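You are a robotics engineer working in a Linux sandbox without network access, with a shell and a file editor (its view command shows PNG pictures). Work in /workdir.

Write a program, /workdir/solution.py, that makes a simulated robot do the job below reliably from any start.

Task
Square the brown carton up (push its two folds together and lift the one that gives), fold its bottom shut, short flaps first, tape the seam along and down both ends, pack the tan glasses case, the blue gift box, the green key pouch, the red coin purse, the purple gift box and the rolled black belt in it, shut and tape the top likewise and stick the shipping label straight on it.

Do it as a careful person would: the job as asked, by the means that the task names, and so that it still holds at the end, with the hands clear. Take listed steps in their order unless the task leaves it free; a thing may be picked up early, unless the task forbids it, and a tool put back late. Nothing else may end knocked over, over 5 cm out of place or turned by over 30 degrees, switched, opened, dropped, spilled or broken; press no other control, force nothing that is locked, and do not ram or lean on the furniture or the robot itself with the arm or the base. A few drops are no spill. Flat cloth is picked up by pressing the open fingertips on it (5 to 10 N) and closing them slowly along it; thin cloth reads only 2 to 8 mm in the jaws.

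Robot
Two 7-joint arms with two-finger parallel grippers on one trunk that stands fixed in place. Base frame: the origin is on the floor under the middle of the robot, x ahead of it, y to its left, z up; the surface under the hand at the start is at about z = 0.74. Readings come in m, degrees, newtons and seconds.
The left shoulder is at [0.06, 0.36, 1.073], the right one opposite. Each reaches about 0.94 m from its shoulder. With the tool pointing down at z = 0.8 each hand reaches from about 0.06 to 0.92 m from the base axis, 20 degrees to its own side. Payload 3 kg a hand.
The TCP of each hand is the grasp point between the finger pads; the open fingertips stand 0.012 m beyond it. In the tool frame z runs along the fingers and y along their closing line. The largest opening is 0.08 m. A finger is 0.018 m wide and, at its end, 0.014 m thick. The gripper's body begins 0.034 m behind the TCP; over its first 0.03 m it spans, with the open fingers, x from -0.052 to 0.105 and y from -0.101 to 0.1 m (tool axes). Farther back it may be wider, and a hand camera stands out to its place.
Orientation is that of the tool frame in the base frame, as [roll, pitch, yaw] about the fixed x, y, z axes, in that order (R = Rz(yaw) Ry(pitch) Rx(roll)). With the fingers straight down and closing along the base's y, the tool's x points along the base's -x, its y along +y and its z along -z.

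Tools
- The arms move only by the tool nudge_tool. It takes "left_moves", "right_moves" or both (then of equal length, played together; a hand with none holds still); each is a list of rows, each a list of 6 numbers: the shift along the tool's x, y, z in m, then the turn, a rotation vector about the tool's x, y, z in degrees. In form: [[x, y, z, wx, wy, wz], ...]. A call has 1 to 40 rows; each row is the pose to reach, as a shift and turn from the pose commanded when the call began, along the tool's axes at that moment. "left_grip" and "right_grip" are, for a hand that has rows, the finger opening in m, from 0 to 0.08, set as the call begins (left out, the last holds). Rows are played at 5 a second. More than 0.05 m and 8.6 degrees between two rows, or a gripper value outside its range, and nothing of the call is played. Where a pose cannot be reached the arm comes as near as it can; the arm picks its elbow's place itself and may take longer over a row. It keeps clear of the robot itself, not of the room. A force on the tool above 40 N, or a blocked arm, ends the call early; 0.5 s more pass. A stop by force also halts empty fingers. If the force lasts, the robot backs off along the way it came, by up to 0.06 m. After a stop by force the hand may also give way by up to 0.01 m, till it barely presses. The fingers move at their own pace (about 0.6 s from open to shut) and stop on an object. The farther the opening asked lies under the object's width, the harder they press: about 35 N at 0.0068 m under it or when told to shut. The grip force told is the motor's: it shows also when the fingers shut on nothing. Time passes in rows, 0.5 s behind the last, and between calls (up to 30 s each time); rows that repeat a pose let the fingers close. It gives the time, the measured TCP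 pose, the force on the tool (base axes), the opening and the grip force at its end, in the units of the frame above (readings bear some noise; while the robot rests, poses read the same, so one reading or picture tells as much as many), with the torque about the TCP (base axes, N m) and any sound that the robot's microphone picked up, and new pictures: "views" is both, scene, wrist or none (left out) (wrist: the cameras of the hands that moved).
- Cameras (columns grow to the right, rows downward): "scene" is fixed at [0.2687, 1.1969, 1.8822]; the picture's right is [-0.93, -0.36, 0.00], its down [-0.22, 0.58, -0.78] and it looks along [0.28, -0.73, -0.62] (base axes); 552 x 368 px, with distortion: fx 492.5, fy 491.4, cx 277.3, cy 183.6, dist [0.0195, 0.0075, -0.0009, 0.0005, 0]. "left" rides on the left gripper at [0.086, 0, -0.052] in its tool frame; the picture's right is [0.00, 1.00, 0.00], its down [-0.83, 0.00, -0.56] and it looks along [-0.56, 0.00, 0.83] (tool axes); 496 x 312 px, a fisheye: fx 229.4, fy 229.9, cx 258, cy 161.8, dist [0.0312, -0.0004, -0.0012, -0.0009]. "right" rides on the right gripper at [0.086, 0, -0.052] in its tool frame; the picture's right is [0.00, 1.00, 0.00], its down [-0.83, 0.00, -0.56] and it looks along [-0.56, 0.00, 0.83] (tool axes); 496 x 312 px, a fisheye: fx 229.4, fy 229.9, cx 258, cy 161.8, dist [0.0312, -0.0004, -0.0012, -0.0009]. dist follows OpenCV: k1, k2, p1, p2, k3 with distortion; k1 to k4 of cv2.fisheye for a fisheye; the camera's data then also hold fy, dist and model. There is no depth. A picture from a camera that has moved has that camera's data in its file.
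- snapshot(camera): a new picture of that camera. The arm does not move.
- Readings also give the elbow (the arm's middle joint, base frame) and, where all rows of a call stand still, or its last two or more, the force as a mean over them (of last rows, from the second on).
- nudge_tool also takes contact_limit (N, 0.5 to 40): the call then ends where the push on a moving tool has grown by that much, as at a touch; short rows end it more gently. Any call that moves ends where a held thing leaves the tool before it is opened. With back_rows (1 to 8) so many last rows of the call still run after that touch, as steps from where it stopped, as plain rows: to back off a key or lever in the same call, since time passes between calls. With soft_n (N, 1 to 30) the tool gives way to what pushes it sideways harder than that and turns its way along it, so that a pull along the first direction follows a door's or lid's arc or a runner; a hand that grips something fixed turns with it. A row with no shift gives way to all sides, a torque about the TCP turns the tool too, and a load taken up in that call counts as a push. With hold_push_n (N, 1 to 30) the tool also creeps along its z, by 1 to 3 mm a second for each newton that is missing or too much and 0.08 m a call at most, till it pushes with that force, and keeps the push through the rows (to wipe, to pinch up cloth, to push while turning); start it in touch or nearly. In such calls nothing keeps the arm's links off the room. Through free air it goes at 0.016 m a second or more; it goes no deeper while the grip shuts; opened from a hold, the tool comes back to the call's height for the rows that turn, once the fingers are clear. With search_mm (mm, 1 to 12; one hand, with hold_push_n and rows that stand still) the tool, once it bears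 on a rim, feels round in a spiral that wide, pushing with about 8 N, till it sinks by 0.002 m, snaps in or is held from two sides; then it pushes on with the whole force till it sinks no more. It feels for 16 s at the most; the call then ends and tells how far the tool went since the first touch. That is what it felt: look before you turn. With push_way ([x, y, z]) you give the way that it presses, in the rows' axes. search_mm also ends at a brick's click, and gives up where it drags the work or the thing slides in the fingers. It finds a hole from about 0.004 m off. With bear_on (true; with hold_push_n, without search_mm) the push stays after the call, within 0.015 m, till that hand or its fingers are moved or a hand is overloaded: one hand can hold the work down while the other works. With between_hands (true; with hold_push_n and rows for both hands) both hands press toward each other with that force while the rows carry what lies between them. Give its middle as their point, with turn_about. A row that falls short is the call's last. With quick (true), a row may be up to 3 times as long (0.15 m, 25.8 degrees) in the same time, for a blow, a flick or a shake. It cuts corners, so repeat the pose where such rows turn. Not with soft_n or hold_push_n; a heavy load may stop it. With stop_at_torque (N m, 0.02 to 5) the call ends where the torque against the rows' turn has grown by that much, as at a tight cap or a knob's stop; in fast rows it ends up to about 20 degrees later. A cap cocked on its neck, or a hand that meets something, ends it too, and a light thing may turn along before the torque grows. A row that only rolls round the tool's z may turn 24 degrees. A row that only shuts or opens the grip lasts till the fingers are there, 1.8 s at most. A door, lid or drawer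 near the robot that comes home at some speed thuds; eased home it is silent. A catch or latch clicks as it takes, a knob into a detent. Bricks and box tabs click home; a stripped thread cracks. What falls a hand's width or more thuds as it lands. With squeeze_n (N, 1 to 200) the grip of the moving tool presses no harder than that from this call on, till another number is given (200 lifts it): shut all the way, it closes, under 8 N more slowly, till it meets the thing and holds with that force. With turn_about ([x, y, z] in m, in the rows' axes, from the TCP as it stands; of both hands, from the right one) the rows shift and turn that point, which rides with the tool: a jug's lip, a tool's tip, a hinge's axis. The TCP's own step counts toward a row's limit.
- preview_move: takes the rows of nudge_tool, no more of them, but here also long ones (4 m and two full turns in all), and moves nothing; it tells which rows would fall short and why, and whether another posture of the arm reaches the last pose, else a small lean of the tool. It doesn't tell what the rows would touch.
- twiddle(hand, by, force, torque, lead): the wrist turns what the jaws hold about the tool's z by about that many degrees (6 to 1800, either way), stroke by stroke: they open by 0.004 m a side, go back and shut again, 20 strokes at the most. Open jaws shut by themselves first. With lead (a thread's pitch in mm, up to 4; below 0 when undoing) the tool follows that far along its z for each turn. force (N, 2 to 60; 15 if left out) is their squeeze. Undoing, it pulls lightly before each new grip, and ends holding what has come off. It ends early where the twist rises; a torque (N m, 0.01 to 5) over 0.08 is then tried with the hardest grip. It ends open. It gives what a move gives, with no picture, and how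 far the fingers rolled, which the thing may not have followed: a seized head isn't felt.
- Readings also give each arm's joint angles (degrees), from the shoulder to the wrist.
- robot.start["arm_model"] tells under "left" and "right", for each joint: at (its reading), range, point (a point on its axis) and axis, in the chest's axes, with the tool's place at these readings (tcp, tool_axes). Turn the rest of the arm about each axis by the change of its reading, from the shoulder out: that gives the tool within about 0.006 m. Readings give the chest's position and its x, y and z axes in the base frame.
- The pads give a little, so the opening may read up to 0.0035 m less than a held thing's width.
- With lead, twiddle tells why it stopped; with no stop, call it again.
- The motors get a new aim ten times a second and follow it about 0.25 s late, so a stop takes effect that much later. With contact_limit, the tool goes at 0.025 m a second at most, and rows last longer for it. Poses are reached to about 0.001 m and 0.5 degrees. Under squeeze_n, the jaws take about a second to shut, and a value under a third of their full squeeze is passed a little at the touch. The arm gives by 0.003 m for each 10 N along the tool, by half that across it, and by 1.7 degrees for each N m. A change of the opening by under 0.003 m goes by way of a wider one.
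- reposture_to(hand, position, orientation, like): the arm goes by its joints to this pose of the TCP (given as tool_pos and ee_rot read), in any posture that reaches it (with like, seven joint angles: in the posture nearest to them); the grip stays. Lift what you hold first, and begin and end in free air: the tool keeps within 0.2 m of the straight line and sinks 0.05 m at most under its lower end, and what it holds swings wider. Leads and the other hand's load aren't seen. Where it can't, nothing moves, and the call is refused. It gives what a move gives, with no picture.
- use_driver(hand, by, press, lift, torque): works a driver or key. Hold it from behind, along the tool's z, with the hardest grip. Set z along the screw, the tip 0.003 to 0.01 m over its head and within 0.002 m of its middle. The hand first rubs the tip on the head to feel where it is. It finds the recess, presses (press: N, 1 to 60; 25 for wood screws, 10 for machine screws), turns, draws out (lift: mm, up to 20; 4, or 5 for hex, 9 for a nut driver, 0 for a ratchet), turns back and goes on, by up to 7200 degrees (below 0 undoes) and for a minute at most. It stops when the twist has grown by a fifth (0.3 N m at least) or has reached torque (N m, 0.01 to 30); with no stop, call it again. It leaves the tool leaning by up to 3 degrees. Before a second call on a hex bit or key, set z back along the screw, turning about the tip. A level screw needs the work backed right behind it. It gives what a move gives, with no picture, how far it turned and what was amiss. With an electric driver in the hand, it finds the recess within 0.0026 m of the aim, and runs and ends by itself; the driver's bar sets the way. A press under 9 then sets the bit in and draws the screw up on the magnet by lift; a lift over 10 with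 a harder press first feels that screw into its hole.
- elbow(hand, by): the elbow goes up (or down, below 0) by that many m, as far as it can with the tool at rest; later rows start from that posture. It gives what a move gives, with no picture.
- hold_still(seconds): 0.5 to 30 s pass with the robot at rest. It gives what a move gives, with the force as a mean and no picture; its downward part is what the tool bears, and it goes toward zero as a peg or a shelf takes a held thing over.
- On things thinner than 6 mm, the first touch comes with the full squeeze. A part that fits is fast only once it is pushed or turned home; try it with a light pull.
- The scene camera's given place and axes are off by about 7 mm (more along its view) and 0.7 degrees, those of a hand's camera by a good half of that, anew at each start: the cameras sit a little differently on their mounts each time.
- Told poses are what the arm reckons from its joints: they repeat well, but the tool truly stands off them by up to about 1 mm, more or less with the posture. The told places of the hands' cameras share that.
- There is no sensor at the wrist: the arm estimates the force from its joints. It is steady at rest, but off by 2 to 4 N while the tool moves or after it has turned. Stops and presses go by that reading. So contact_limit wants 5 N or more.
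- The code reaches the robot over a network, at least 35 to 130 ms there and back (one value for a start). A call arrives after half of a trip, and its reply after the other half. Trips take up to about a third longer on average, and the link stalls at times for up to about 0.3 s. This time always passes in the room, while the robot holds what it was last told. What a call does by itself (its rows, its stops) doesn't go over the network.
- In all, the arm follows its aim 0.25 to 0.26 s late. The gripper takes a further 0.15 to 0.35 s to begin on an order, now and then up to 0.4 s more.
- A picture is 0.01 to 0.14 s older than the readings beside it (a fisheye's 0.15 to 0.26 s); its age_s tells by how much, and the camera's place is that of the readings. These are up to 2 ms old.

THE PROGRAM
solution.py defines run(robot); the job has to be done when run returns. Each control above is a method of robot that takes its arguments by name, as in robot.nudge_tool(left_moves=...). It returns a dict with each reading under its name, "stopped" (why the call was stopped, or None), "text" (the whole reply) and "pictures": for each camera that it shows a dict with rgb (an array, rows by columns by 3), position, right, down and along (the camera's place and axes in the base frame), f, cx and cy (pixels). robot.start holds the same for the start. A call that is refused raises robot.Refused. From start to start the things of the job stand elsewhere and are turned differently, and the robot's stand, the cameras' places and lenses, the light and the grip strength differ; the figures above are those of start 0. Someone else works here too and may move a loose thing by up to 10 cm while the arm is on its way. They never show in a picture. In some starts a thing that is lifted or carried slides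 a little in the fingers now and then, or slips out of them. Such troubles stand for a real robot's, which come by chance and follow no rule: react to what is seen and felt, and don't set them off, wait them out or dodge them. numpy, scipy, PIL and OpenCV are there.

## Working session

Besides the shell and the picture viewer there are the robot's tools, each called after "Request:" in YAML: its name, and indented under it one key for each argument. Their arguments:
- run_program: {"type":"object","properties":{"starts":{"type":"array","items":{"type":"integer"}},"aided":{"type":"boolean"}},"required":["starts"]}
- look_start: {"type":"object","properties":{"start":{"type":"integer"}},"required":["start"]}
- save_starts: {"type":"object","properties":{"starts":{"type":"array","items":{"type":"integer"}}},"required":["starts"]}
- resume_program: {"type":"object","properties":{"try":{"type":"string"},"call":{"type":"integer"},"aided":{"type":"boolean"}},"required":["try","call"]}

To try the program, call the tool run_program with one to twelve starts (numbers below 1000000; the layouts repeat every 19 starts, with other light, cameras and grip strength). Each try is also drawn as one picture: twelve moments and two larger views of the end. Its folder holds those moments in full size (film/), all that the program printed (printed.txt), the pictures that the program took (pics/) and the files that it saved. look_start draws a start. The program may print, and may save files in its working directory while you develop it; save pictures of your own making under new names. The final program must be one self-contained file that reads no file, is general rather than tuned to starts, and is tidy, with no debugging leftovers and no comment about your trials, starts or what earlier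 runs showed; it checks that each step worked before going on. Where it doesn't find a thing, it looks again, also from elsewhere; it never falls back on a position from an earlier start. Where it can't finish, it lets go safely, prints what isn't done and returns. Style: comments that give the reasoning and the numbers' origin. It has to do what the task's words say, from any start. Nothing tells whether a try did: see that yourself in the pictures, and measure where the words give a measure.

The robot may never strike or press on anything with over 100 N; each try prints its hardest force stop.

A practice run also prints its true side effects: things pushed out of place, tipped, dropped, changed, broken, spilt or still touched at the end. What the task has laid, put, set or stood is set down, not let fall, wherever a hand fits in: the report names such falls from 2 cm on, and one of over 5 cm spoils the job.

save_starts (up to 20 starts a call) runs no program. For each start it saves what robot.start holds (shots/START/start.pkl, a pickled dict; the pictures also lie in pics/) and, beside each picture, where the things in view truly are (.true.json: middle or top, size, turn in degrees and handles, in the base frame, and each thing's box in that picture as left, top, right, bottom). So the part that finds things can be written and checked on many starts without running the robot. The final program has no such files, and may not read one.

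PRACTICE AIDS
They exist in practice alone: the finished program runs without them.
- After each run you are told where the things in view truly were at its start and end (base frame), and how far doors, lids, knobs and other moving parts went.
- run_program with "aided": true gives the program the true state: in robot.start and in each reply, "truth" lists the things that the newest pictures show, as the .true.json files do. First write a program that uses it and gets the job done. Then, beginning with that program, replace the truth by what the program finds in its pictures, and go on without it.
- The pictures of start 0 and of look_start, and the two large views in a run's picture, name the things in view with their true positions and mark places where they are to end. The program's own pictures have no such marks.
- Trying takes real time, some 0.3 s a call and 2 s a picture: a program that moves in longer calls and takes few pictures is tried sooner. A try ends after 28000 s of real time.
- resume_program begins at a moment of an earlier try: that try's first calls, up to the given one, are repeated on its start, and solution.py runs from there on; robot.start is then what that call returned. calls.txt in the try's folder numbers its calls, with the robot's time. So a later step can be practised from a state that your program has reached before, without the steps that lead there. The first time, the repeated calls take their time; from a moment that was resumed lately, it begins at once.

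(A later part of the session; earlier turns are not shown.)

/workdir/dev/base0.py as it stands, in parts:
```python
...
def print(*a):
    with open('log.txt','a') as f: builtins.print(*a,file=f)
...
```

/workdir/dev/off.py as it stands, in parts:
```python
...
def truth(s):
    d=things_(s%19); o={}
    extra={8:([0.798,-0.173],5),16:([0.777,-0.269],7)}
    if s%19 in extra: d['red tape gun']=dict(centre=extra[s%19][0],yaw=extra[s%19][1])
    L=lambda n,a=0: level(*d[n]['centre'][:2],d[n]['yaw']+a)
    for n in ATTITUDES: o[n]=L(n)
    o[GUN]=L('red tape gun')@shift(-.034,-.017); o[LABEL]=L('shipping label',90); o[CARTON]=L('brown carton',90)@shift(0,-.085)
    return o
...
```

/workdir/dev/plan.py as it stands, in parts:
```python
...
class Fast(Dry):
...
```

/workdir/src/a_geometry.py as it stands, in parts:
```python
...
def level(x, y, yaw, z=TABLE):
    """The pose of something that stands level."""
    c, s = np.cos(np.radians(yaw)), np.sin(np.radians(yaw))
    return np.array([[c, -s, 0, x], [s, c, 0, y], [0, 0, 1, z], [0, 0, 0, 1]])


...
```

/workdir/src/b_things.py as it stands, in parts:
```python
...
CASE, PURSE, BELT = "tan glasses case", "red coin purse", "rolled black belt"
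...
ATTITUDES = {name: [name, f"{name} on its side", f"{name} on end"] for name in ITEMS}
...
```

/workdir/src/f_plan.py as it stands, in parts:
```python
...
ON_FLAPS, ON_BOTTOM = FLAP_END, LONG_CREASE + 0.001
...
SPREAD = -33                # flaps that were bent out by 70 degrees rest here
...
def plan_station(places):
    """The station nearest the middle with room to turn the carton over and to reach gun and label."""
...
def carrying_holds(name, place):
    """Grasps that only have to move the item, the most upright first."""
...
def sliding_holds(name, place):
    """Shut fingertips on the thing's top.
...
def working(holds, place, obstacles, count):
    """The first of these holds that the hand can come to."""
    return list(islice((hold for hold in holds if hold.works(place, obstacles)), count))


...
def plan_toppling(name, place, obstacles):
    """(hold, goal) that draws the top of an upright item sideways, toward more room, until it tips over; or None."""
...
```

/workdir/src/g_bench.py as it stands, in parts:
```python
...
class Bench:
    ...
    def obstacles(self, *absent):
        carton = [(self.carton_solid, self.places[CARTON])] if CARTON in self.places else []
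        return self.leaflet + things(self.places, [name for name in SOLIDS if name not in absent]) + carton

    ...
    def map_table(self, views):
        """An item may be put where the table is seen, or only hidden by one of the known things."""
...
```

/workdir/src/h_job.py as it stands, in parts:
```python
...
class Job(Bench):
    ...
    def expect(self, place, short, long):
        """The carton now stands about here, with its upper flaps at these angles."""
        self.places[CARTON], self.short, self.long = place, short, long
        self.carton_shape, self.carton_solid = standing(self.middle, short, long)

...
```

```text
truly, parts that move: brown carton back bottom flap turns from 90 (shut) to 0 (open) degrees: 0 at the start, 0 to 90.1 on the way, 90 at the end; brown carton right bottom flap turns from 90 (shut) to 0 (open) degrees: -0 at the start, -0 to 150.2 on the way, 89.7 at the end; brown carton back wall turns from 90 (shut) to 0 (open) degrees: 178 at the start, 47.7 to 178 on the way, 91.8 at the end; brown carton front bottom flap turns from 90 (shut) to 0 (open) degrees: 0 at the start, 0 to 90.3 on the way, 90 at the end; brown carton left bottom flap turns from 90 (shut) to 0 (open) degrees: 0 at the start, 0 to 149.9 on the way, 89.7 at the end; brown carton back top flap turns from 90 (shut) to 0 (open) degrees: 0 at the start, -67.4 to 90 on the way, 89.6 at the end; brown carton left wall turns from 90 (shut) to 0 (open) degrees: 2 at the start, 2 to 132.3 on the way, 88.2 at the end; brown carton left top flap turns from 90 (shut) to 0 (open) degrees: 0 at the start, -68.1 to 142.7 on the way, 89.8 at the end
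Trying to make room round the carton: the carton did not slide along.
Trying to tape the bottom: the tape gun has slid in the fingers.
Trying to tape the bottom: the tape gun has slid in the fingers.
Trying to tape the bottom: the tape was not heard to take on the near wall and to be cut.
Trying to tape the top: no tape is seen on the far wall.
Trying to tape the top: no tape is seen on the far wall.
Done.

start 364: the program ran to its end; ended at 1220 s after 466 calls; force stops 0; side effects: none; picture: runs/087_start364/film.png
truly, at the start (base frame, m): brown carton middle [0.738, 0.035, 0.742], turned -90.0 degrees; tan glasses case middle [0.579, 0.37, 0.756], turned 104.0 degrees; brown carton inside top [0.693, 0.035, 0.828], turned -90.0 degrees; blue gift box middle [0.787, -0.57, 0.751], turned 24.0 degrees; green key pouch middle [0.662, -0.498, 0.751], turned -73.0 degrees; red coin purse middle [0.751, 0.237, 0.752], turned -62.0 degrees; purple gift box middle [0.914, -0.513, 0.754], turned -142.0 degrees; rolled black belt middle [0.689, 0.413, 0.755], turned 122.0 degrees; shipping label middle [0.848, 0.3, 0.815], turned -90.0 degrees; brown carton back bottom flap middle [0.644, -0.135, 0.752], turned to 0.0 degrees (shut 90.0, open 0.0); red tape gun middle [0.752, -0.35, 0.769], turned 0.0 degrees; brown carton back wall middle [0.738, -0.135, 0.752], turned to 178.0 degrees (shut 90.0, open 0.0); brown carton left bottom flap middle [0.648, 0.07, 0.749], turned to 0.0 degrees (shut 90.0, open 0.0); brown carton front bottom flap middle [0.644, 0.035, 0.742], turned to 0.0 degrees (shut 90.0, open 0.0); brown carton left wall middle [0.738, 0.07, 0.749], turned to 2.0 degrees (shut 90.0, open 0.0); brown carton back top flap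 middle [0.832, -0.135, 0.752], turned to 0.0 degrees (shut 90.0, open 0.0)
truly, at the end (base frame, m): brown carton middle [0.633, -0.088, 0.792], turned 168.0 degrees; shipping label middle [0.642, -0.046, 0.845], turned -102.0 degrees; red tape gun middle [0.749, -0.348, 0.769], turned 0.0 degrees; brown carton front top flap middle [0.642, -0.046, 0.843], turned to 90.2 degrees (shut 90.0, open 0.0); brown carton back top flap middle [0.655, 0.04, 0.843], turned to 90.0 degrees (shut 90.0, open 0.0); brown carton back wall middle [0.664, 0.082, 0.792], turned to 91.7 degrees (shut 90.0, open 0.0); brown carton right top flap middle [0.572, 0.014, 0.839], turned to 89.9 degrees (shut 90.0, open 0.0); label feeder middle [0.874, 0.3, 0.777], turned -90.0 degrees
truly, parts that move: brown carton back bottom flap turns from 90 (shut) to 0 (open) degrees: 0 at the start, 0 to 90.3 on the way, 90 at the end; brown carton back wall turns from 90 (shut) to 0 (open) degrees: 178 at the start, 47.7 to 178 on the way, 91.7 at the end; brown carton left bottom flap turns from 90 (shut) to 0 (open) degrees: 0 at the start, 0 to 149.9 on the way, 89.7 at the end; brown carton front bottom flap turns from 90 (shut) to 0 (open) degrees: 0 at the start, -0.1 to 90.3 on the way, 90 at the end; brown carton left wall turns from 90 (shut) to 0 (open) degrees: 2 at the start, 2 to 132.3 on the way, 88.3 at the end; brown carton back top flap turns from 90 (shut) to 0 (open) degrees: 0 at the start, -67.6 to 90.2 on the way, 90 at the end; brown carton left top flap turns from 90 (shut) to 0 (open) degrees: 0 at the start, -67.7 to 142.7 on the way, 89.9 at the end; brown carton right bottom flap turns from 90 (shut) to 0 (open) degrees: -0 at the start, -0 to 149.6 on the way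, 89.7 at the end
Done.

start 365: the program ran to its end; ended at 1286 s after 498 calls; force stops 0; side effects: none; picture: runs/087_start365/film.png
truly, at the start (base frame, m): brown carton middle [0.652, 0.251, 0.742], turned -68.0 degrees; tan glasses case middle [0.719, 0.694, 0.756], turned -99.0 degrees; brown carton inside top [0.61, 0.234, 0.828], turned -68.0 degrees; blue gift box middle [0.772, -0.292, 0.751], turned 25.0 degrees; green key pouch middle [0.603, -0.247, 0.751], turned -114.0 degrees; red coin purse middle [0.626, 0.457, 0.752], turned 143.0 degrees; purple gift box middle [0.926, -0.238, 0.754], turned 44.0 degrees; rolled black belt middle [0.87, 0.68, 0.755], turned 101.0 degrees; shipping label middle [0.839, 0.538, 0.815], turned -97.0 degrees; brown carton back bottom flap middle [0.629, 0.058, 0.752], turned to 0.0 degrees (shut 90.0, open 0.0); brown carton back wall middle [0.716, 0.093, 0.752], turned to 178.0 degrees (shut 90.0, open 0.0); brown carton front bottom flap middle [0.565, 0.215, 0.742], turned to 0.0 degrees (shut 90.0, open 0.0); brown carton left bottom flap middle [0.555, 0.249, 0.749], turned to 0.0 degrees (shut 90.0, open 0.0); red tape gun middle [0.755, -0.088, 0.769], turned -8.0 degrees; brown carton left wall middle [0.638, 0.283, 0.749], turned to 2.0 degrees (shut 90.0, open 0.0); brown carton back top flap middle [0.803, 0.129, 0.752], turned to 0.0 degrees (shut 90.0, open 0.0)
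truly, at the end (base frame, m): brown carton middle [0.618, 0.071, 0.792], turned 174.0 degrees; shipping label middle [0.623, 0.113, 0.845], turned -95.0 degrees; brown carton back top flap middle [0.627, 0.202, 0.843], turned to 90.0 degrees (shut 90.0, open 0.0); brown carton right top flap middle [0.547, 0.167, 0.839], turned to 89.9 degrees (shut 90.0, open 0.0); brown carton back wall middle [0.631, 0.244, 0.792], turned to 91.8 degrees (shut 90.0, open 0.0); brown carton right wall middle [0.504, 0.171, 0.792], turned to 88.2 degrees (shut 90.0, open 0.0); brown carton front top flap middle [0.623, 0.114, 0.843], turned to 90.2 degrees (shut 90.0, open 0.0); brown carton left top flap middle [0.703, 0.149, 0.839], turned to 89.9 degrees (shut 90.0, open 0.0); brown carton left wall middle [0.746, 0.145, 0.792], turned to 88.2 degrees (shut 90.0, open 0.0)
truly, parts that move: brown carton back bottom flap turns from 90 (shut) to 0 (open) degrees: 0 at the start, 0 to 90.2 on the way, 90 at the end; brown carton back wall turns from 90 (shut) to 0 (open) degrees: 178 at the start, 47.9 to 178 on the way, 91.8 at the end; brown carton front bottom flap turns from 90 (shut) to 0 (open) degrees: 0 at the start, 0 to 90.3 on the way, 90 at the end; brown carton left bottom flap turns from 90 (shut) to 0 (open) degrees: 0 at the start, 0 to 149.4 on the way, 89.7 at the end; brown carton left wall turns from 90 (shut) to 0 (open) degrees: 2 at the start, 2 to 132.1 on the way, 88.2 at the end; brown carton back top flap turns from 90 (shut) to 0 (open) degrees: 0 at the start, -67.6 to 90.2 on the way, 90 at the end; brown carton left top flap turns from 90 (shut) to 0 (open) degrees: 0 at the start, -67.9 to 142.8 on the way, 89.9 at the end; brown carton front top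 flap turns from 90 (shut) to 0 (open) degrees: 0 at the start, -67.7 to 90.3 on the way, 90.2 at the end
Trying to pack the purple gift box: the hand felt nothing where it was to press.
Done.

start 366: the program ran to its end; ended at 1284 s after 485 calls; force stops 0; side effects: none; picture: runs/087_start366/film.png
truly, at the start (base frame, m): brown carton middle [0.743, 0.198, 0.742], turned -98.0 degrees; tan glasses case middle [0.701, 0.576, 0.756], turned 5.0 degrees; brown carton inside top [0.699, 0.204, 0.828], turned -98.0 degrees; blue gift box middle [0.823, -0.374, 0.751], turned -111.0 degrees; green key pouch middle [0.696, -0.303, 0.751], turned -1.0 degrees; red coin purse middle [0.74, 0.378, 0.752], turned -2.0 degrees; purple gift box middle [0.921, -0.34, 0.754], turned -179.0 degrees; rolled black belt middle [0.63, 0.402, 0.755], turned -79.0 degrees; shipping label middle [0.868, 0.401, 0.815], turned -89.0 degrees; brown carton back bottom flap middle [0.627, 0.042, 0.752], turned to 0.0 degrees (shut 90.0, open 0.0); brown carton left bottom flap middle [0.659, 0.245, 0.749], turned to 0.0 degrees (shut 90.0, open 0.0); brown carton front bottom flap middle [0.65, 0.21, 0.742], turned to 0.0 degrees (shut 90.0, open 0.0); brown carton left wall middle [0.748, 0.232, 0.749], turned to 2.0 degrees (shut 90.0, open 0.0); brown carton back wall middle [0.72, 0.029, 0.752], turned to 178.0 degrees (shut 90.0, open 0.0); red tape gun middle [0.725, -0.173, 0.769], turned 5.0 degrees; brown carton left top flap middle [0.837, 0.22, 0.749], turned to 0.0 degrees (shut 90.0, open 0.0)
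truly, at the end (base frame, m): brown carton middle [0.626, -0.015, 0.792], turned 171.0 degrees; shipping label middle [0.629, 0.029, 0.845], turned -99.0 degrees; brown carton back top flap middle [0.642, 0.115, 0.843], turned to 90.0 degrees (shut 90.0, open 0.0); brown carton back wall middle [0.649, 0.157, 0.792], turned to 91.5 degrees (shut 90.0, open 0.0); brown carton right top flap middle [0.56, 0.084, 0.839], turned to 89.9 degrees (shut 90.0, open 0.0); brown carton right wall middle [0.517, 0.09, 0.792], turned to 88.5 degrees (shut 90.0, open 0.0); red tape gun middle [0.72, -0.172, 0.769], turned 6.0 degrees; brown carton front top flap middle [0.633, 0.028, 0.843], turned to 90.2 degrees (shut 90.0, open 0.0); brown carton left top flap middle [0.715, 0.058, 0.839], turned to 89.9 degrees (shut 90.0, open 0.0)
truly, parts that move: brown carton back bottom flap turns from 90 (shut) to 0 (open) degrees: 0 at the start, 0 to 90.2 on the way, 90 at the end; brown carton left bottom flap turns from 90 (shut) to 0 (open) degrees: 0 at the start, 0 to 149.9 on the way, 89.7 at the end; brown carton front bottom flap turns from 90 (shut) to 0 (open) degrees: 0 at the start, -0.3 to 90.3 on the way, 90 at the end; brown carton left wall turns from 90 (shut) to 0 (open) degrees: 2 at the start, 2 to 132.2 on the way, 88.5 at the end; brown carton back wall turns from 90 (shut) to 0 (open) degrees: 178 at the start, 47.8 to 178 on the way, 91.5 at the end; brown carton left top flap turns from 90 (shut) to 0 (open) degrees: 0 at the start, -68.9 to 142.7 on the way, 89.9 at the end; brown carton back top flap turns from 90 (shut) to 0 (open) degrees: 0 at the start, -67.8 to 90.1 on the way, 90 at the end; brown carton front top flap turns from 90 (shut) to 0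 (open) degrees: 0 at the start, -67.6 to 90.3 on the way, 90.2 at the end
Trying to tape the top: the tape gun has slid in the fingers.
Done.

start 367: the program ran to its end; ended at 1304 s after 492 calls; force stops 0; side effects: none; picture: runs/087_start367/film.png
truly, at the start (base frame, m): brown carton middle [0.686, 0.077, 0.742], turned -84.0 degrees; tan glasses case middle [0.776, 0.438, 0.756], turned -165.0 degrees; brown carton inside top [0.641, 0.072, 0.829], turned -84.0 degrees; blue gift box middle [0.78, -0.519, 0.751], turned -72.0 degrees; green key pouch middle [0.922, -0.529, 0.751], turned -146.0 degrees; red coin purse middle [0.74, 0.288, 0.752], turned 73.0 degrees; purple gift box middle [0.613, -0.515, 0.754], turned 82.0 degrees; rolled black belt middle [0.65, 0.301, 0.755], turned 53.0 degrees; shipping label middle [0.847, 0.284, 0.815], turned -89.0 degrees; brown carton left wall middle [0.682, 0.112, 0.749], turned to 2.0 degrees (shut 90.0, open 0.0); brown carton left bottom flap middle [0.593, 0.103, 0.749], turned to 0.0 degrees (shut 90.0, open 0.0); label feeder middle [0.873, 0.284, 0.777], turned -89.0 degrees; brown carton left top flap middle [0.772, 0.12, 0.749], turned to 0.0 degrees (shut 90.0, open 0.0); brown carton back bottom flap middle [0.609, -0.102, 0.752], turned to 0.0 degrees (shut 90.0, open 0.0); brown carton front bottom flap middle [0.592, 0.067, 0.742], turned to 0.0 degrees (shut 90.0, open 0.0); red tape gun middle [0.722, -0.28, 0.769], turned 15.0 degrees
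truly, at the end (base frame, m): brown carton middle [0.635, -0.09, 0.792], turned 168.0 degrees; shipping label middle [0.642, -0.048, 0.845], turned -102.0 degrees; red tape gun middle [0.718, -0.279, 0.769], turned 16.0 degrees; brown carton front top flap middle [0.644, -0.048, 0.843], turned to 90.2 degrees (shut 90.0, open 0.0); brown carton back top flap middle [0.656, 0.039, 0.843], turned to 89.8 degrees (shut 90.0, open 0.0); brown carton back wall middle [0.665, 0.081, 0.792], turned to 91.8 degrees (shut 90.0, open 0.0); brown carton right top flap middle [0.573, 0.012, 0.839], turned to 89.9 degrees (shut 90.0, open 0.0); label feeder middle [0.873, 0.284, 0.777], turned -89.0 degrees
truly, parts that move: brown carton left wall turns from 90 (shut) to 0 (open) degrees: 2 at the start, 2 to 131.7 on the way, 88.2 at the end; brown carton left bottom flap turns from 90 (shut) to 0 (open) degrees: 0 at the start, 0 to 151 on the way, 89.7 at the end; brown carton left top flap turns from 90 (shut) to 0 (open) degrees: 0 at the start, -68.6 to 142.7 on the way, 89.9 at the end; brown carton back bottom flap turns from 90 (shut) to 0 (open) degrees: 0 at the start, 0 to 90.1 on the way, 90 at the end; brown carton front bottom flap turns from 90 (shut) to 0 (open) degrees: 0 at the start, 0 to 90.3 on the way, 90 at the end; brown carton back wall turns from 90 (shut) to 0 (open) degrees: 178 at the start, 48.3 to 178 on the way, 91.8 at the end; brown carton back top flap turns from 90 (shut) to 0 (open) degrees: 0 at the start, -67.3 to 90 on the way, 89.8 at the end; brown carton front top flap turns from 90 (shut) to 0 (open) degrees: 0 at the start, -67.5 to 90.3 on the way, 90.2 at the end
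Trying to make room round the carton: the hand felt nothing where it was to press.
Done.

start 368: the program ran to its end; ended at 1215 s after 453 calls; force stops 0; side effects: none; picture: runs/087_start368/film.png
truly, at the start (base frame, m): tan glasses case middle [0.84, 0.696, 0.756], turned -89.0 degrees; brown carton inside top [0.605, 0.217, 0.828], turned -72.0 degrees; blue gift box middle [0.772, -0.286, 0.751], turned -13.0 degrees; green key pouch middle [0.649, -0.262, 0.751], turned -54.0 degrees; red coin purse middle [0.608, 0.428, 0.752], turned -59.0 degrees; purple gift box middle [0.935, -0.232, 0.754], turned -110.0 degrees; rolled black belt middle [0.664, 0.572, 0.755], turned -11.0 degrees; shipping label middle [0.873, 0.543, 0.815], turned -118.0 degrees; brown carton left bottom flap middle [0.552, 0.237, 0.749], turned to 0.0 degrees (shut 90.0, open 0.0); brown carton back bottom flap middle [0.61, 0.04, 0.752], turned to 0.0 degrees (shut 90.0, open 0.0); brown carton left wall middle [0.637, 0.264, 0.749], turned to 2.0 degrees (shut 90.0, open 0.0); brown carton front bottom flap middle [0.558, 0.202, 0.742], turned to 0.0 degrees (shut 90.0, open 0.0); brown carton left top flap middle [0.723, 0.291, 0.749], turned to 0.0 degrees (shut 90.0, open 0.0)
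truly, at the end (base frame, m): brown carton middle [0.622, 0.04, 0.792], turned 172.0 degrees; shipping label middle [0.625, 0.08, 0.845], turned -97.0 degrees; brown carton back top flap middle [0.634, 0.17, 0.843], turned to 90.1 degrees (shut 90.0, open 0.0); brown carton right top flap middle [0.553, 0.138, 0.839], turned to 89.9 degrees (shut 90.0, open 0.0); brown carton back wall middle [0.64, 0.212, 0.792], turned to 91.8 degrees (shut 90.0, open 0.0); brown carton right wall middle [0.51, 0.142, 0.792], turned to 88.2 degrees (shut 90.0, open 0.0); brown carton front top flap middle [0.628, 0.082, 0.843], turned to 90.2 degrees (shut 90.0, open 0.0); brown carton left top flap middle [0.709, 0.114, 0.839], turned to 89.9 degrees (shut 90.0, open 0.0); brown carton left wall middle [0.752, 0.11, 0.792], turned to 88.2 degrees (shut 90.0, open 0.0)
truly, parts that move: brown carton left bottom flap turns from 90 (shut) to 0 (open) degrees: 0 at the start, 0 to 148.8 on the way, 89.7 at the end; brown carton back bottom flap turns from 90 (shut) to 0 (open) degrees: 0 at the start, 0 to 90.3 on the way, 90 at the end; brown carton left wall turns from 90 (shut) to 0 (open) degrees: 2 at the start, 2 to 132.9 on the way, 88.2 at the end; brown carton front bottom flap turns from 90 (shut) to 0 (open) degrees: 0 at the start, 0 to 90.3 on the way, 90 at the end; brown carton left top flap turns from 90 (shut) to 0 (open) degrees: 0 at the start, -68.5 to 142.7 on the way, 89.9 at the end; brown carton back wall turns from 90 (shut) to 0 (open) degrees: 178 at the start, 47.1 to 178 on the way, 91.8 at the end; brown carton back top flap turns from 90 (shut) to 0 (open) degrees: 0 at the start, -68.2 to 90.3 on the way, 90.1 at the end; brown carton front top flap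 turns from 90 (shut) to 0 (open) degrees: 0 at the start, -67.7 to 90.3 on the way, 90.2 at the end
Done.
```

```bash
cd /workdir && cat dev/review.py; python3 dev/review.py 087 /tmp/r1.png 357 358 359 360 362 363; python3 dev/review.py 087 /tmp/r2.png 364 365 366 367 368; sed -n 500,530p src/h_job.py
```

```text
#!/usr/bin/env python3
# review.py prefix out.png [starts...]: per run one row: bottom far, bottom near, packed, top far, top near, label
import sys,glob,json,numpy as np,cv2
rows=[]
for R in sorted(glob.glob('/workdir/runs/'+sys.argv[1]+'*')):
    if sys.argv[3:] and R.split('start')[-1] not in sys.argv[3:]: continue
    fs=sorted(glob.glob(R+'/pics/*.png'),key=lambda f:int(f.split('/')[-1].split('_')[0]))
    J=[json.load(open(f[:-4]+'.json')) for f in fs]
    idx=[i for i in range(len(fs)-1) if 'scene' not in fs[i] and J[i]['along'][0]<-0.1 and J[i]['position'][0]>0.72 and J[i+1]['position'][0]<0.42 and abs(J[i+1]['position'][2]-J[i]['position'][2]-0.03)<0.025]
    pick=[]
    for i in idx[:1]: pick+=[fs[i],fs[i+1]]
    for i in idx[1:][-1:]: pick+=[fs[i],fs[i+1]]
    pick+=[None]*(4-len(pick))+[fs[-1]]
    ims=[]
    for f in pick:
        im=np.zeros((312,496,3),np.uint8) if f is None else cv2.imread(f)[::-1,::-1]
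        im=cv2.resize(np.ascontiguousarray(im[:,50:440]),None,fx=0.8,fy=0.8,interpolation=cv2.INTER_AREA)
        if f: cv2.putText(im,R.split('start')[-1]+' '+f.split('/')[-1][:-4],(5,14),0,0.45,(0,255,255),1,cv2.LINE_AA)
        ims.append(im)
    rows.append(np.hstack(ims)); print(R,idx)
cv2.imwrite(sys.argv[2],np.vstack(rows))
/workdir/runs/087_start357 [33, 79]
/workdir/runs/087_start358 [33, 77]
/workdir/runs/087_start359 [35, 91]
/workdir/runs/087_start360 [39, 85]
/workdir/runs/087_start362 [39, 85]
/workdir/runs/087_start363 [69, 114, 126, 138]
/workdir/runs/087_start364 [35, 81]
/workdir/runs/087_start365 [35, 85]
/workdir/runs/087_start366 [33, 89]
/workdir/runs/087_start367 [43, 87]
/workdir/runs/087_start368 [33, 80]
    def tape_contrasts(self):
        """By how much the strip's log red/blue exceeds that of the card beside it; tape gives 0.5, in shade 0.2."""
        self.watch_carton()
        top = self.long_creases()
        hand = "left" if top[1, 3] > 0.025 else "right"     # the one that is nearer to the far wall
        self.park(OTHER[hand])
        self.travel({hand: top @ level(END, 0, -130 * SIDE[hand], 0) @ pose((-0.05, 0, 0.05), rot(Y, 15) @ DOWN)})
        far, = self.look(hand)
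        self.travel({hand: top @ pose((-END - 0.05, 0, 0.1), DOWN)})
        near, = self.look(hand)
        self.park(hand)

        def contrast(view, start, end):
            middle, *sides = (np.mean(view.tones_along(top @ shift(y=y), start, end) @ (1, -1, 0))
                              for y in (0, -0.05, 0.05))
            return middle - np.mean(sides)

        return {"far wall": contrast(far, (END, 0, -0.015), (END, 0, -0.035)),
                "seam's far half": contrast(near, (0.02, 0, BOARD / 2), (0.1, 0, BOARD / 2)),
                "seam's near half": contrast(near, (-0.02, 0, BOARD / 2), (-0.11, 0, BOARD / 2)),
                "near wall": contrast(near, (-END, 0, -0.015), (-END, 0, -0.035))}

    # ---- turning it over and opening the top

    def turn_over(self):
        """Clamp the long walls and roll the carton end over end."""
        self.watch_carton()
        start = self.places[CARTON] @ shift(z=ON_FLAPS)
        goal = level(0.665, self.station[1, 3], -5)
        high, end = shift(z=0.07) @ start, goal @ shift(z=ON_BOTTOM + 0.001)
```

View /workdir/runs/087_start363/film.png

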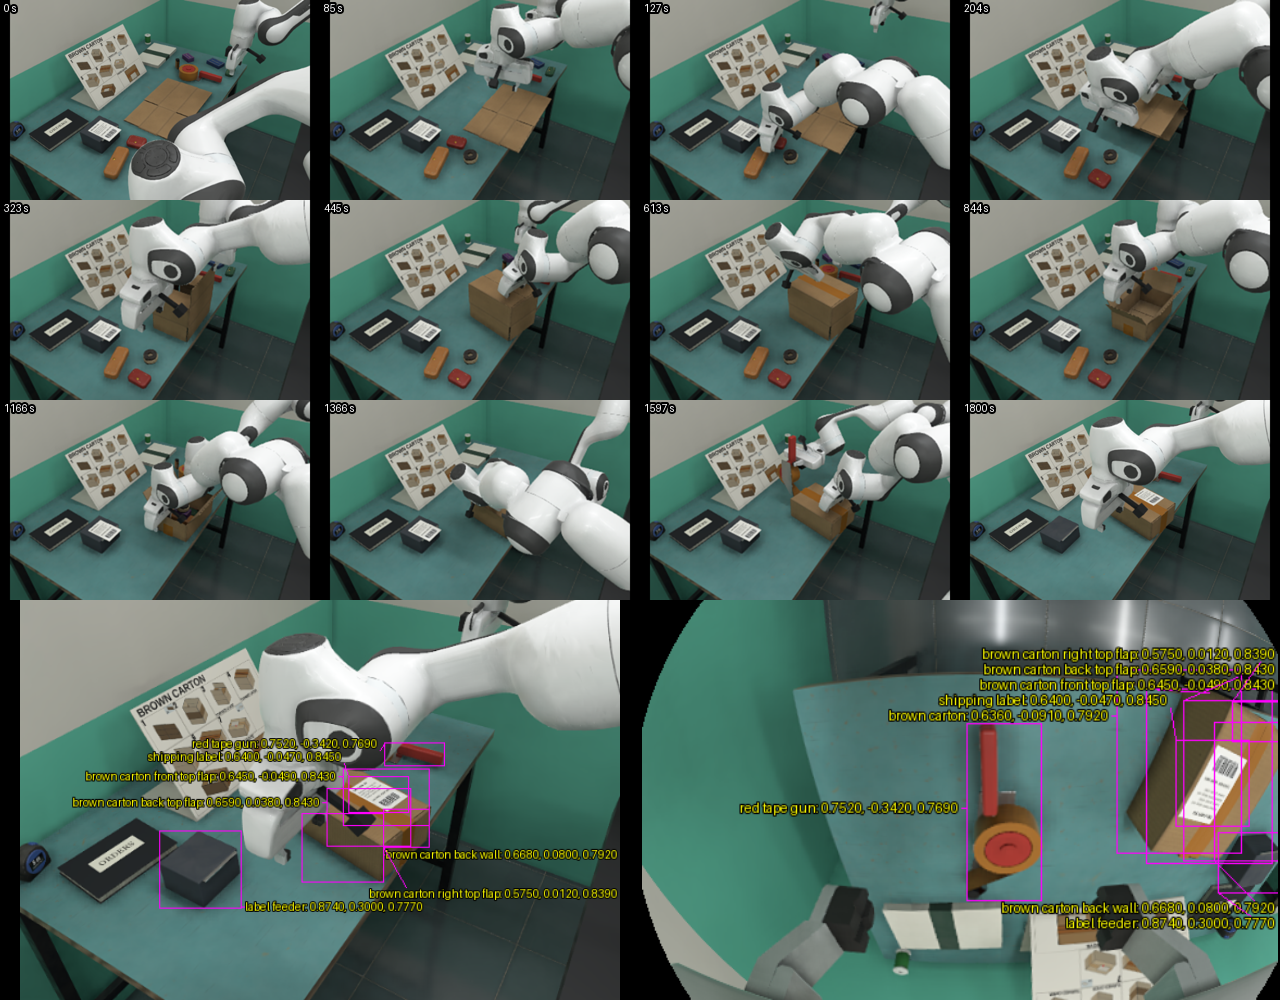

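View /workdir/runs/087_start361/film.png

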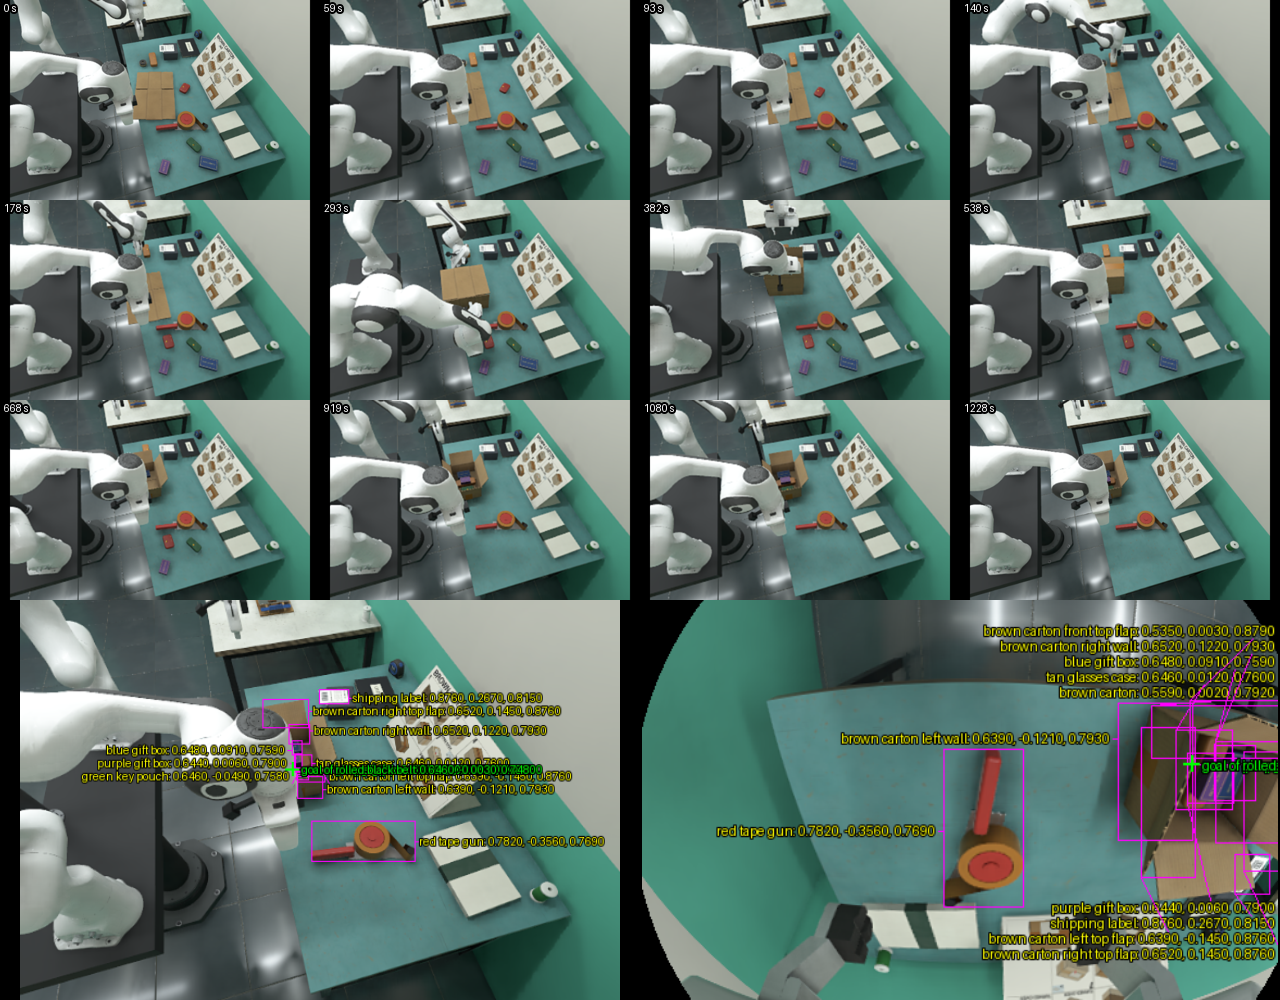

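View /tmp/r1.png

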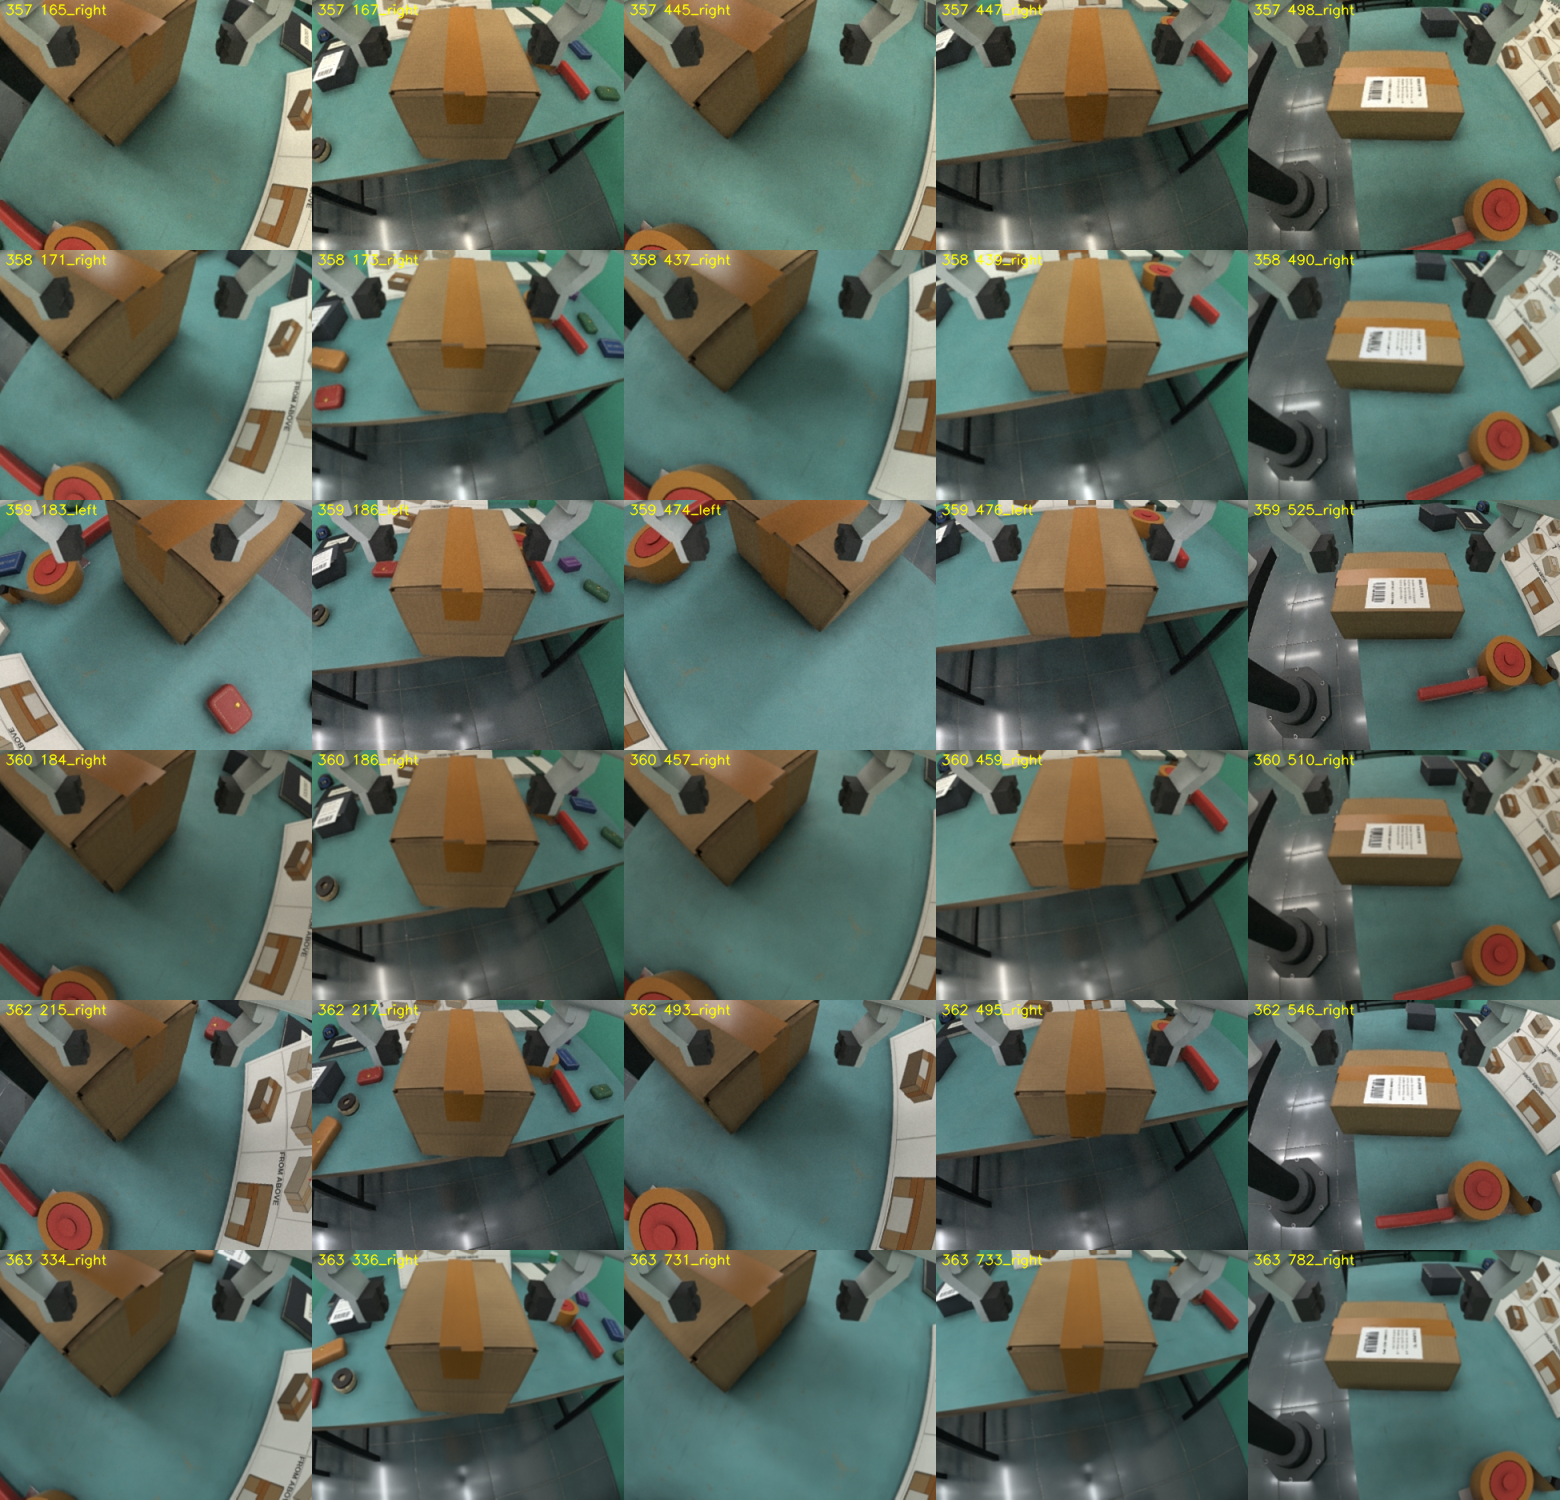

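View /tmp/r2.png

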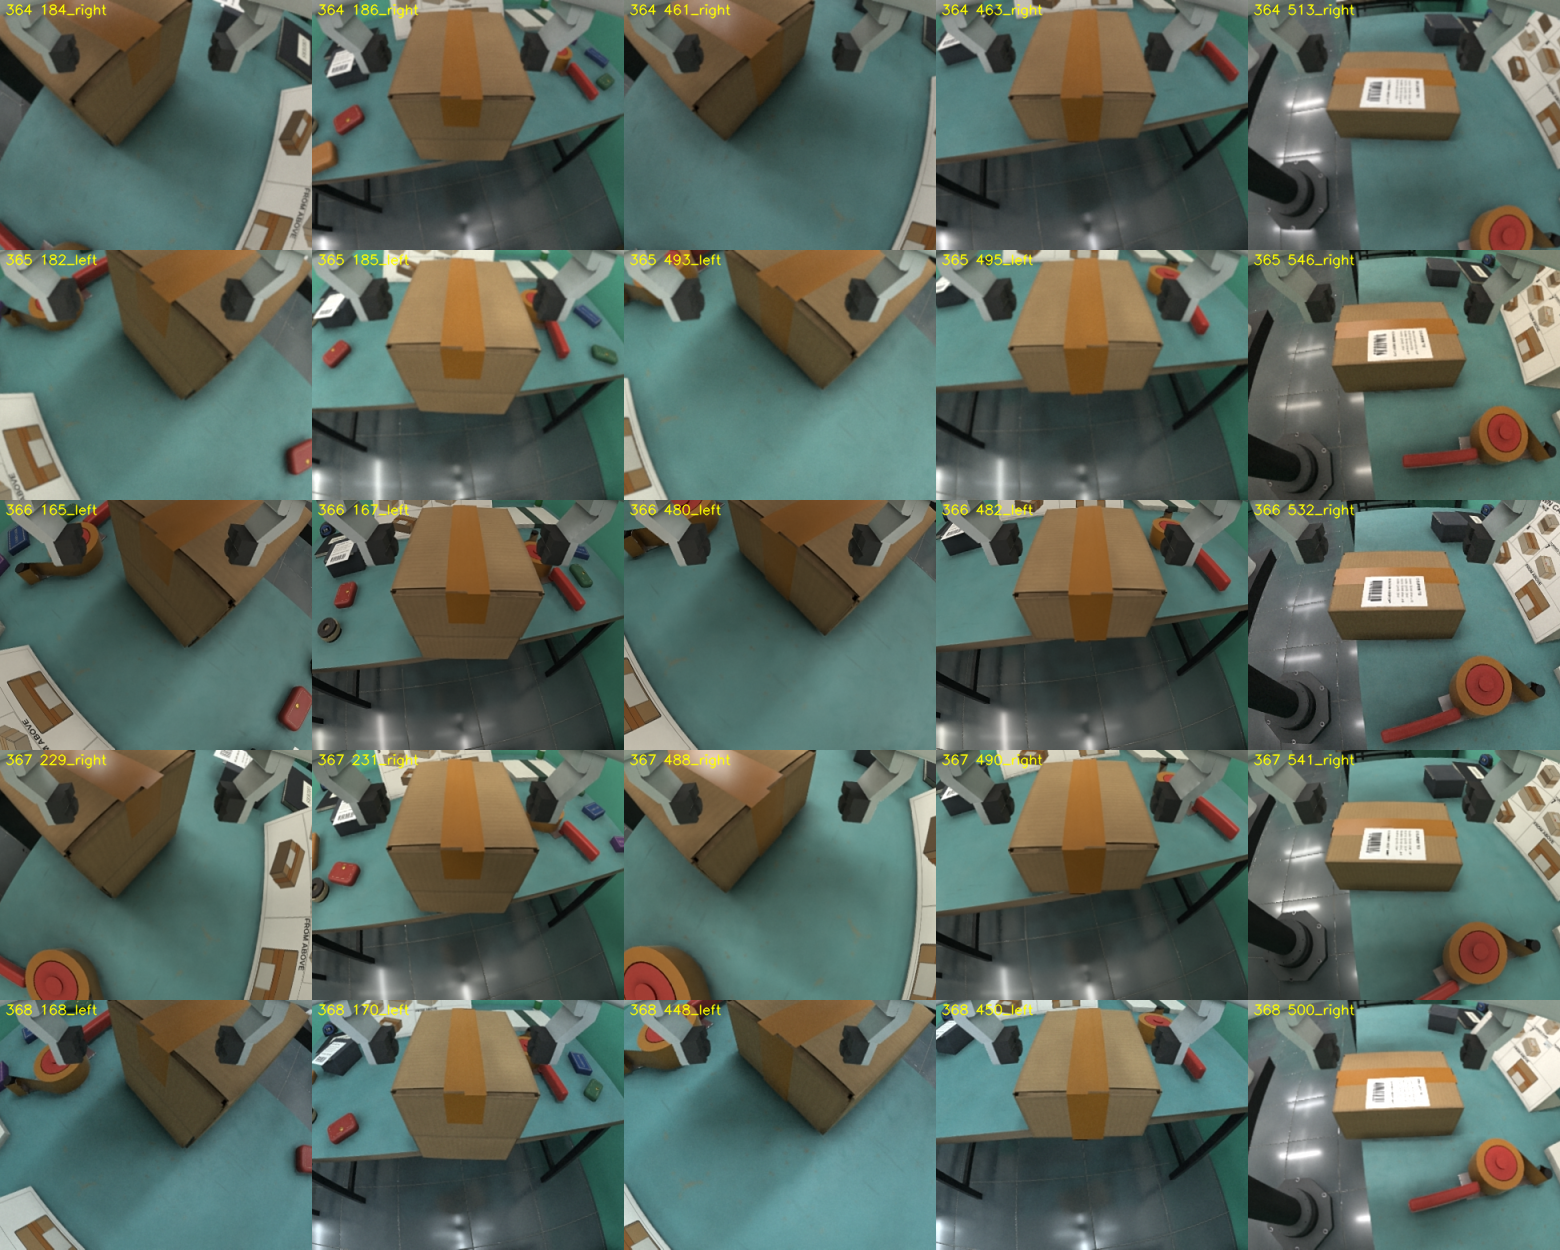

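```bash
cd /workdir && python3 - <<'EOF'
import glob,cv2,numpy as np
fs=sorted(glob.glob('runs/087_start363/pics/*.png'),key=lambda f:int(f.split('/')[-1].split('_')[0]))
a=[cv2.imread(fs[i])[::-1,::-1] for i in (114,126,138)]
gs=sorted(glob.glob('runs/087_start361/pics/*left.png'),key=lambda f:int(f.split('/')[-1].split('_')[0]))
b=[cv2.imread(g)[::-1,::-1] for g in gs[-3:]]
print([fs[i] for i in (114,126,138)],gs[-3:])
cv2.imwrite('/tmp/a.png',np.vstack([np.hstack(a),np.hstack(b)]))
EOF
cat > dev/belt1.py <<'EOF'
exec(open('/workdir/dev/plan.py').read().split("def sim")[0])
k=361%19; j=Fast(truth(k)); j.k=k; j.places.update(j.P); j.map_table(None); j.station=plan_station(j.places)
j.middle=ON_BOTTOM; j.expect(level(.646,-.001,-93),SPREAD,SPREAD)
for n in ATTITUDES: del j.places[n]
A=ATTITUDES[BELT][1]; ob=j.obstacles(A)
for yaw in (-20,70):
    P=level(.589,.188,yaw); t0=time.process_time()
    print(yaw,'topple',plan_toppling(A,P,ob) is not None,'press',len(working(sliding_holds(A,P),P,ob,50)),'carry',len(working(carrying_holds(A,P),P,ob,5)),time.process_time()-t0,flush=True)
EOF
OMP_NUM_THREADS=1 timeout 100 python3 dev/belt1.py
```

```text
['runs/087_start363/pics/595_right.png', 'runs/087_start363/pics/662_right.png', 'runs/087_start363/pics/731_right.png'] ['runs/087_start361/pics/479_left.png', 'runs/087_start361/pics/482_left.png', 'runs/087_start361/pics/485_left.png']
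-20 topple True press 2 carry 0 45.319782154
70 topple False press 0 carry 0 49.594530356
```

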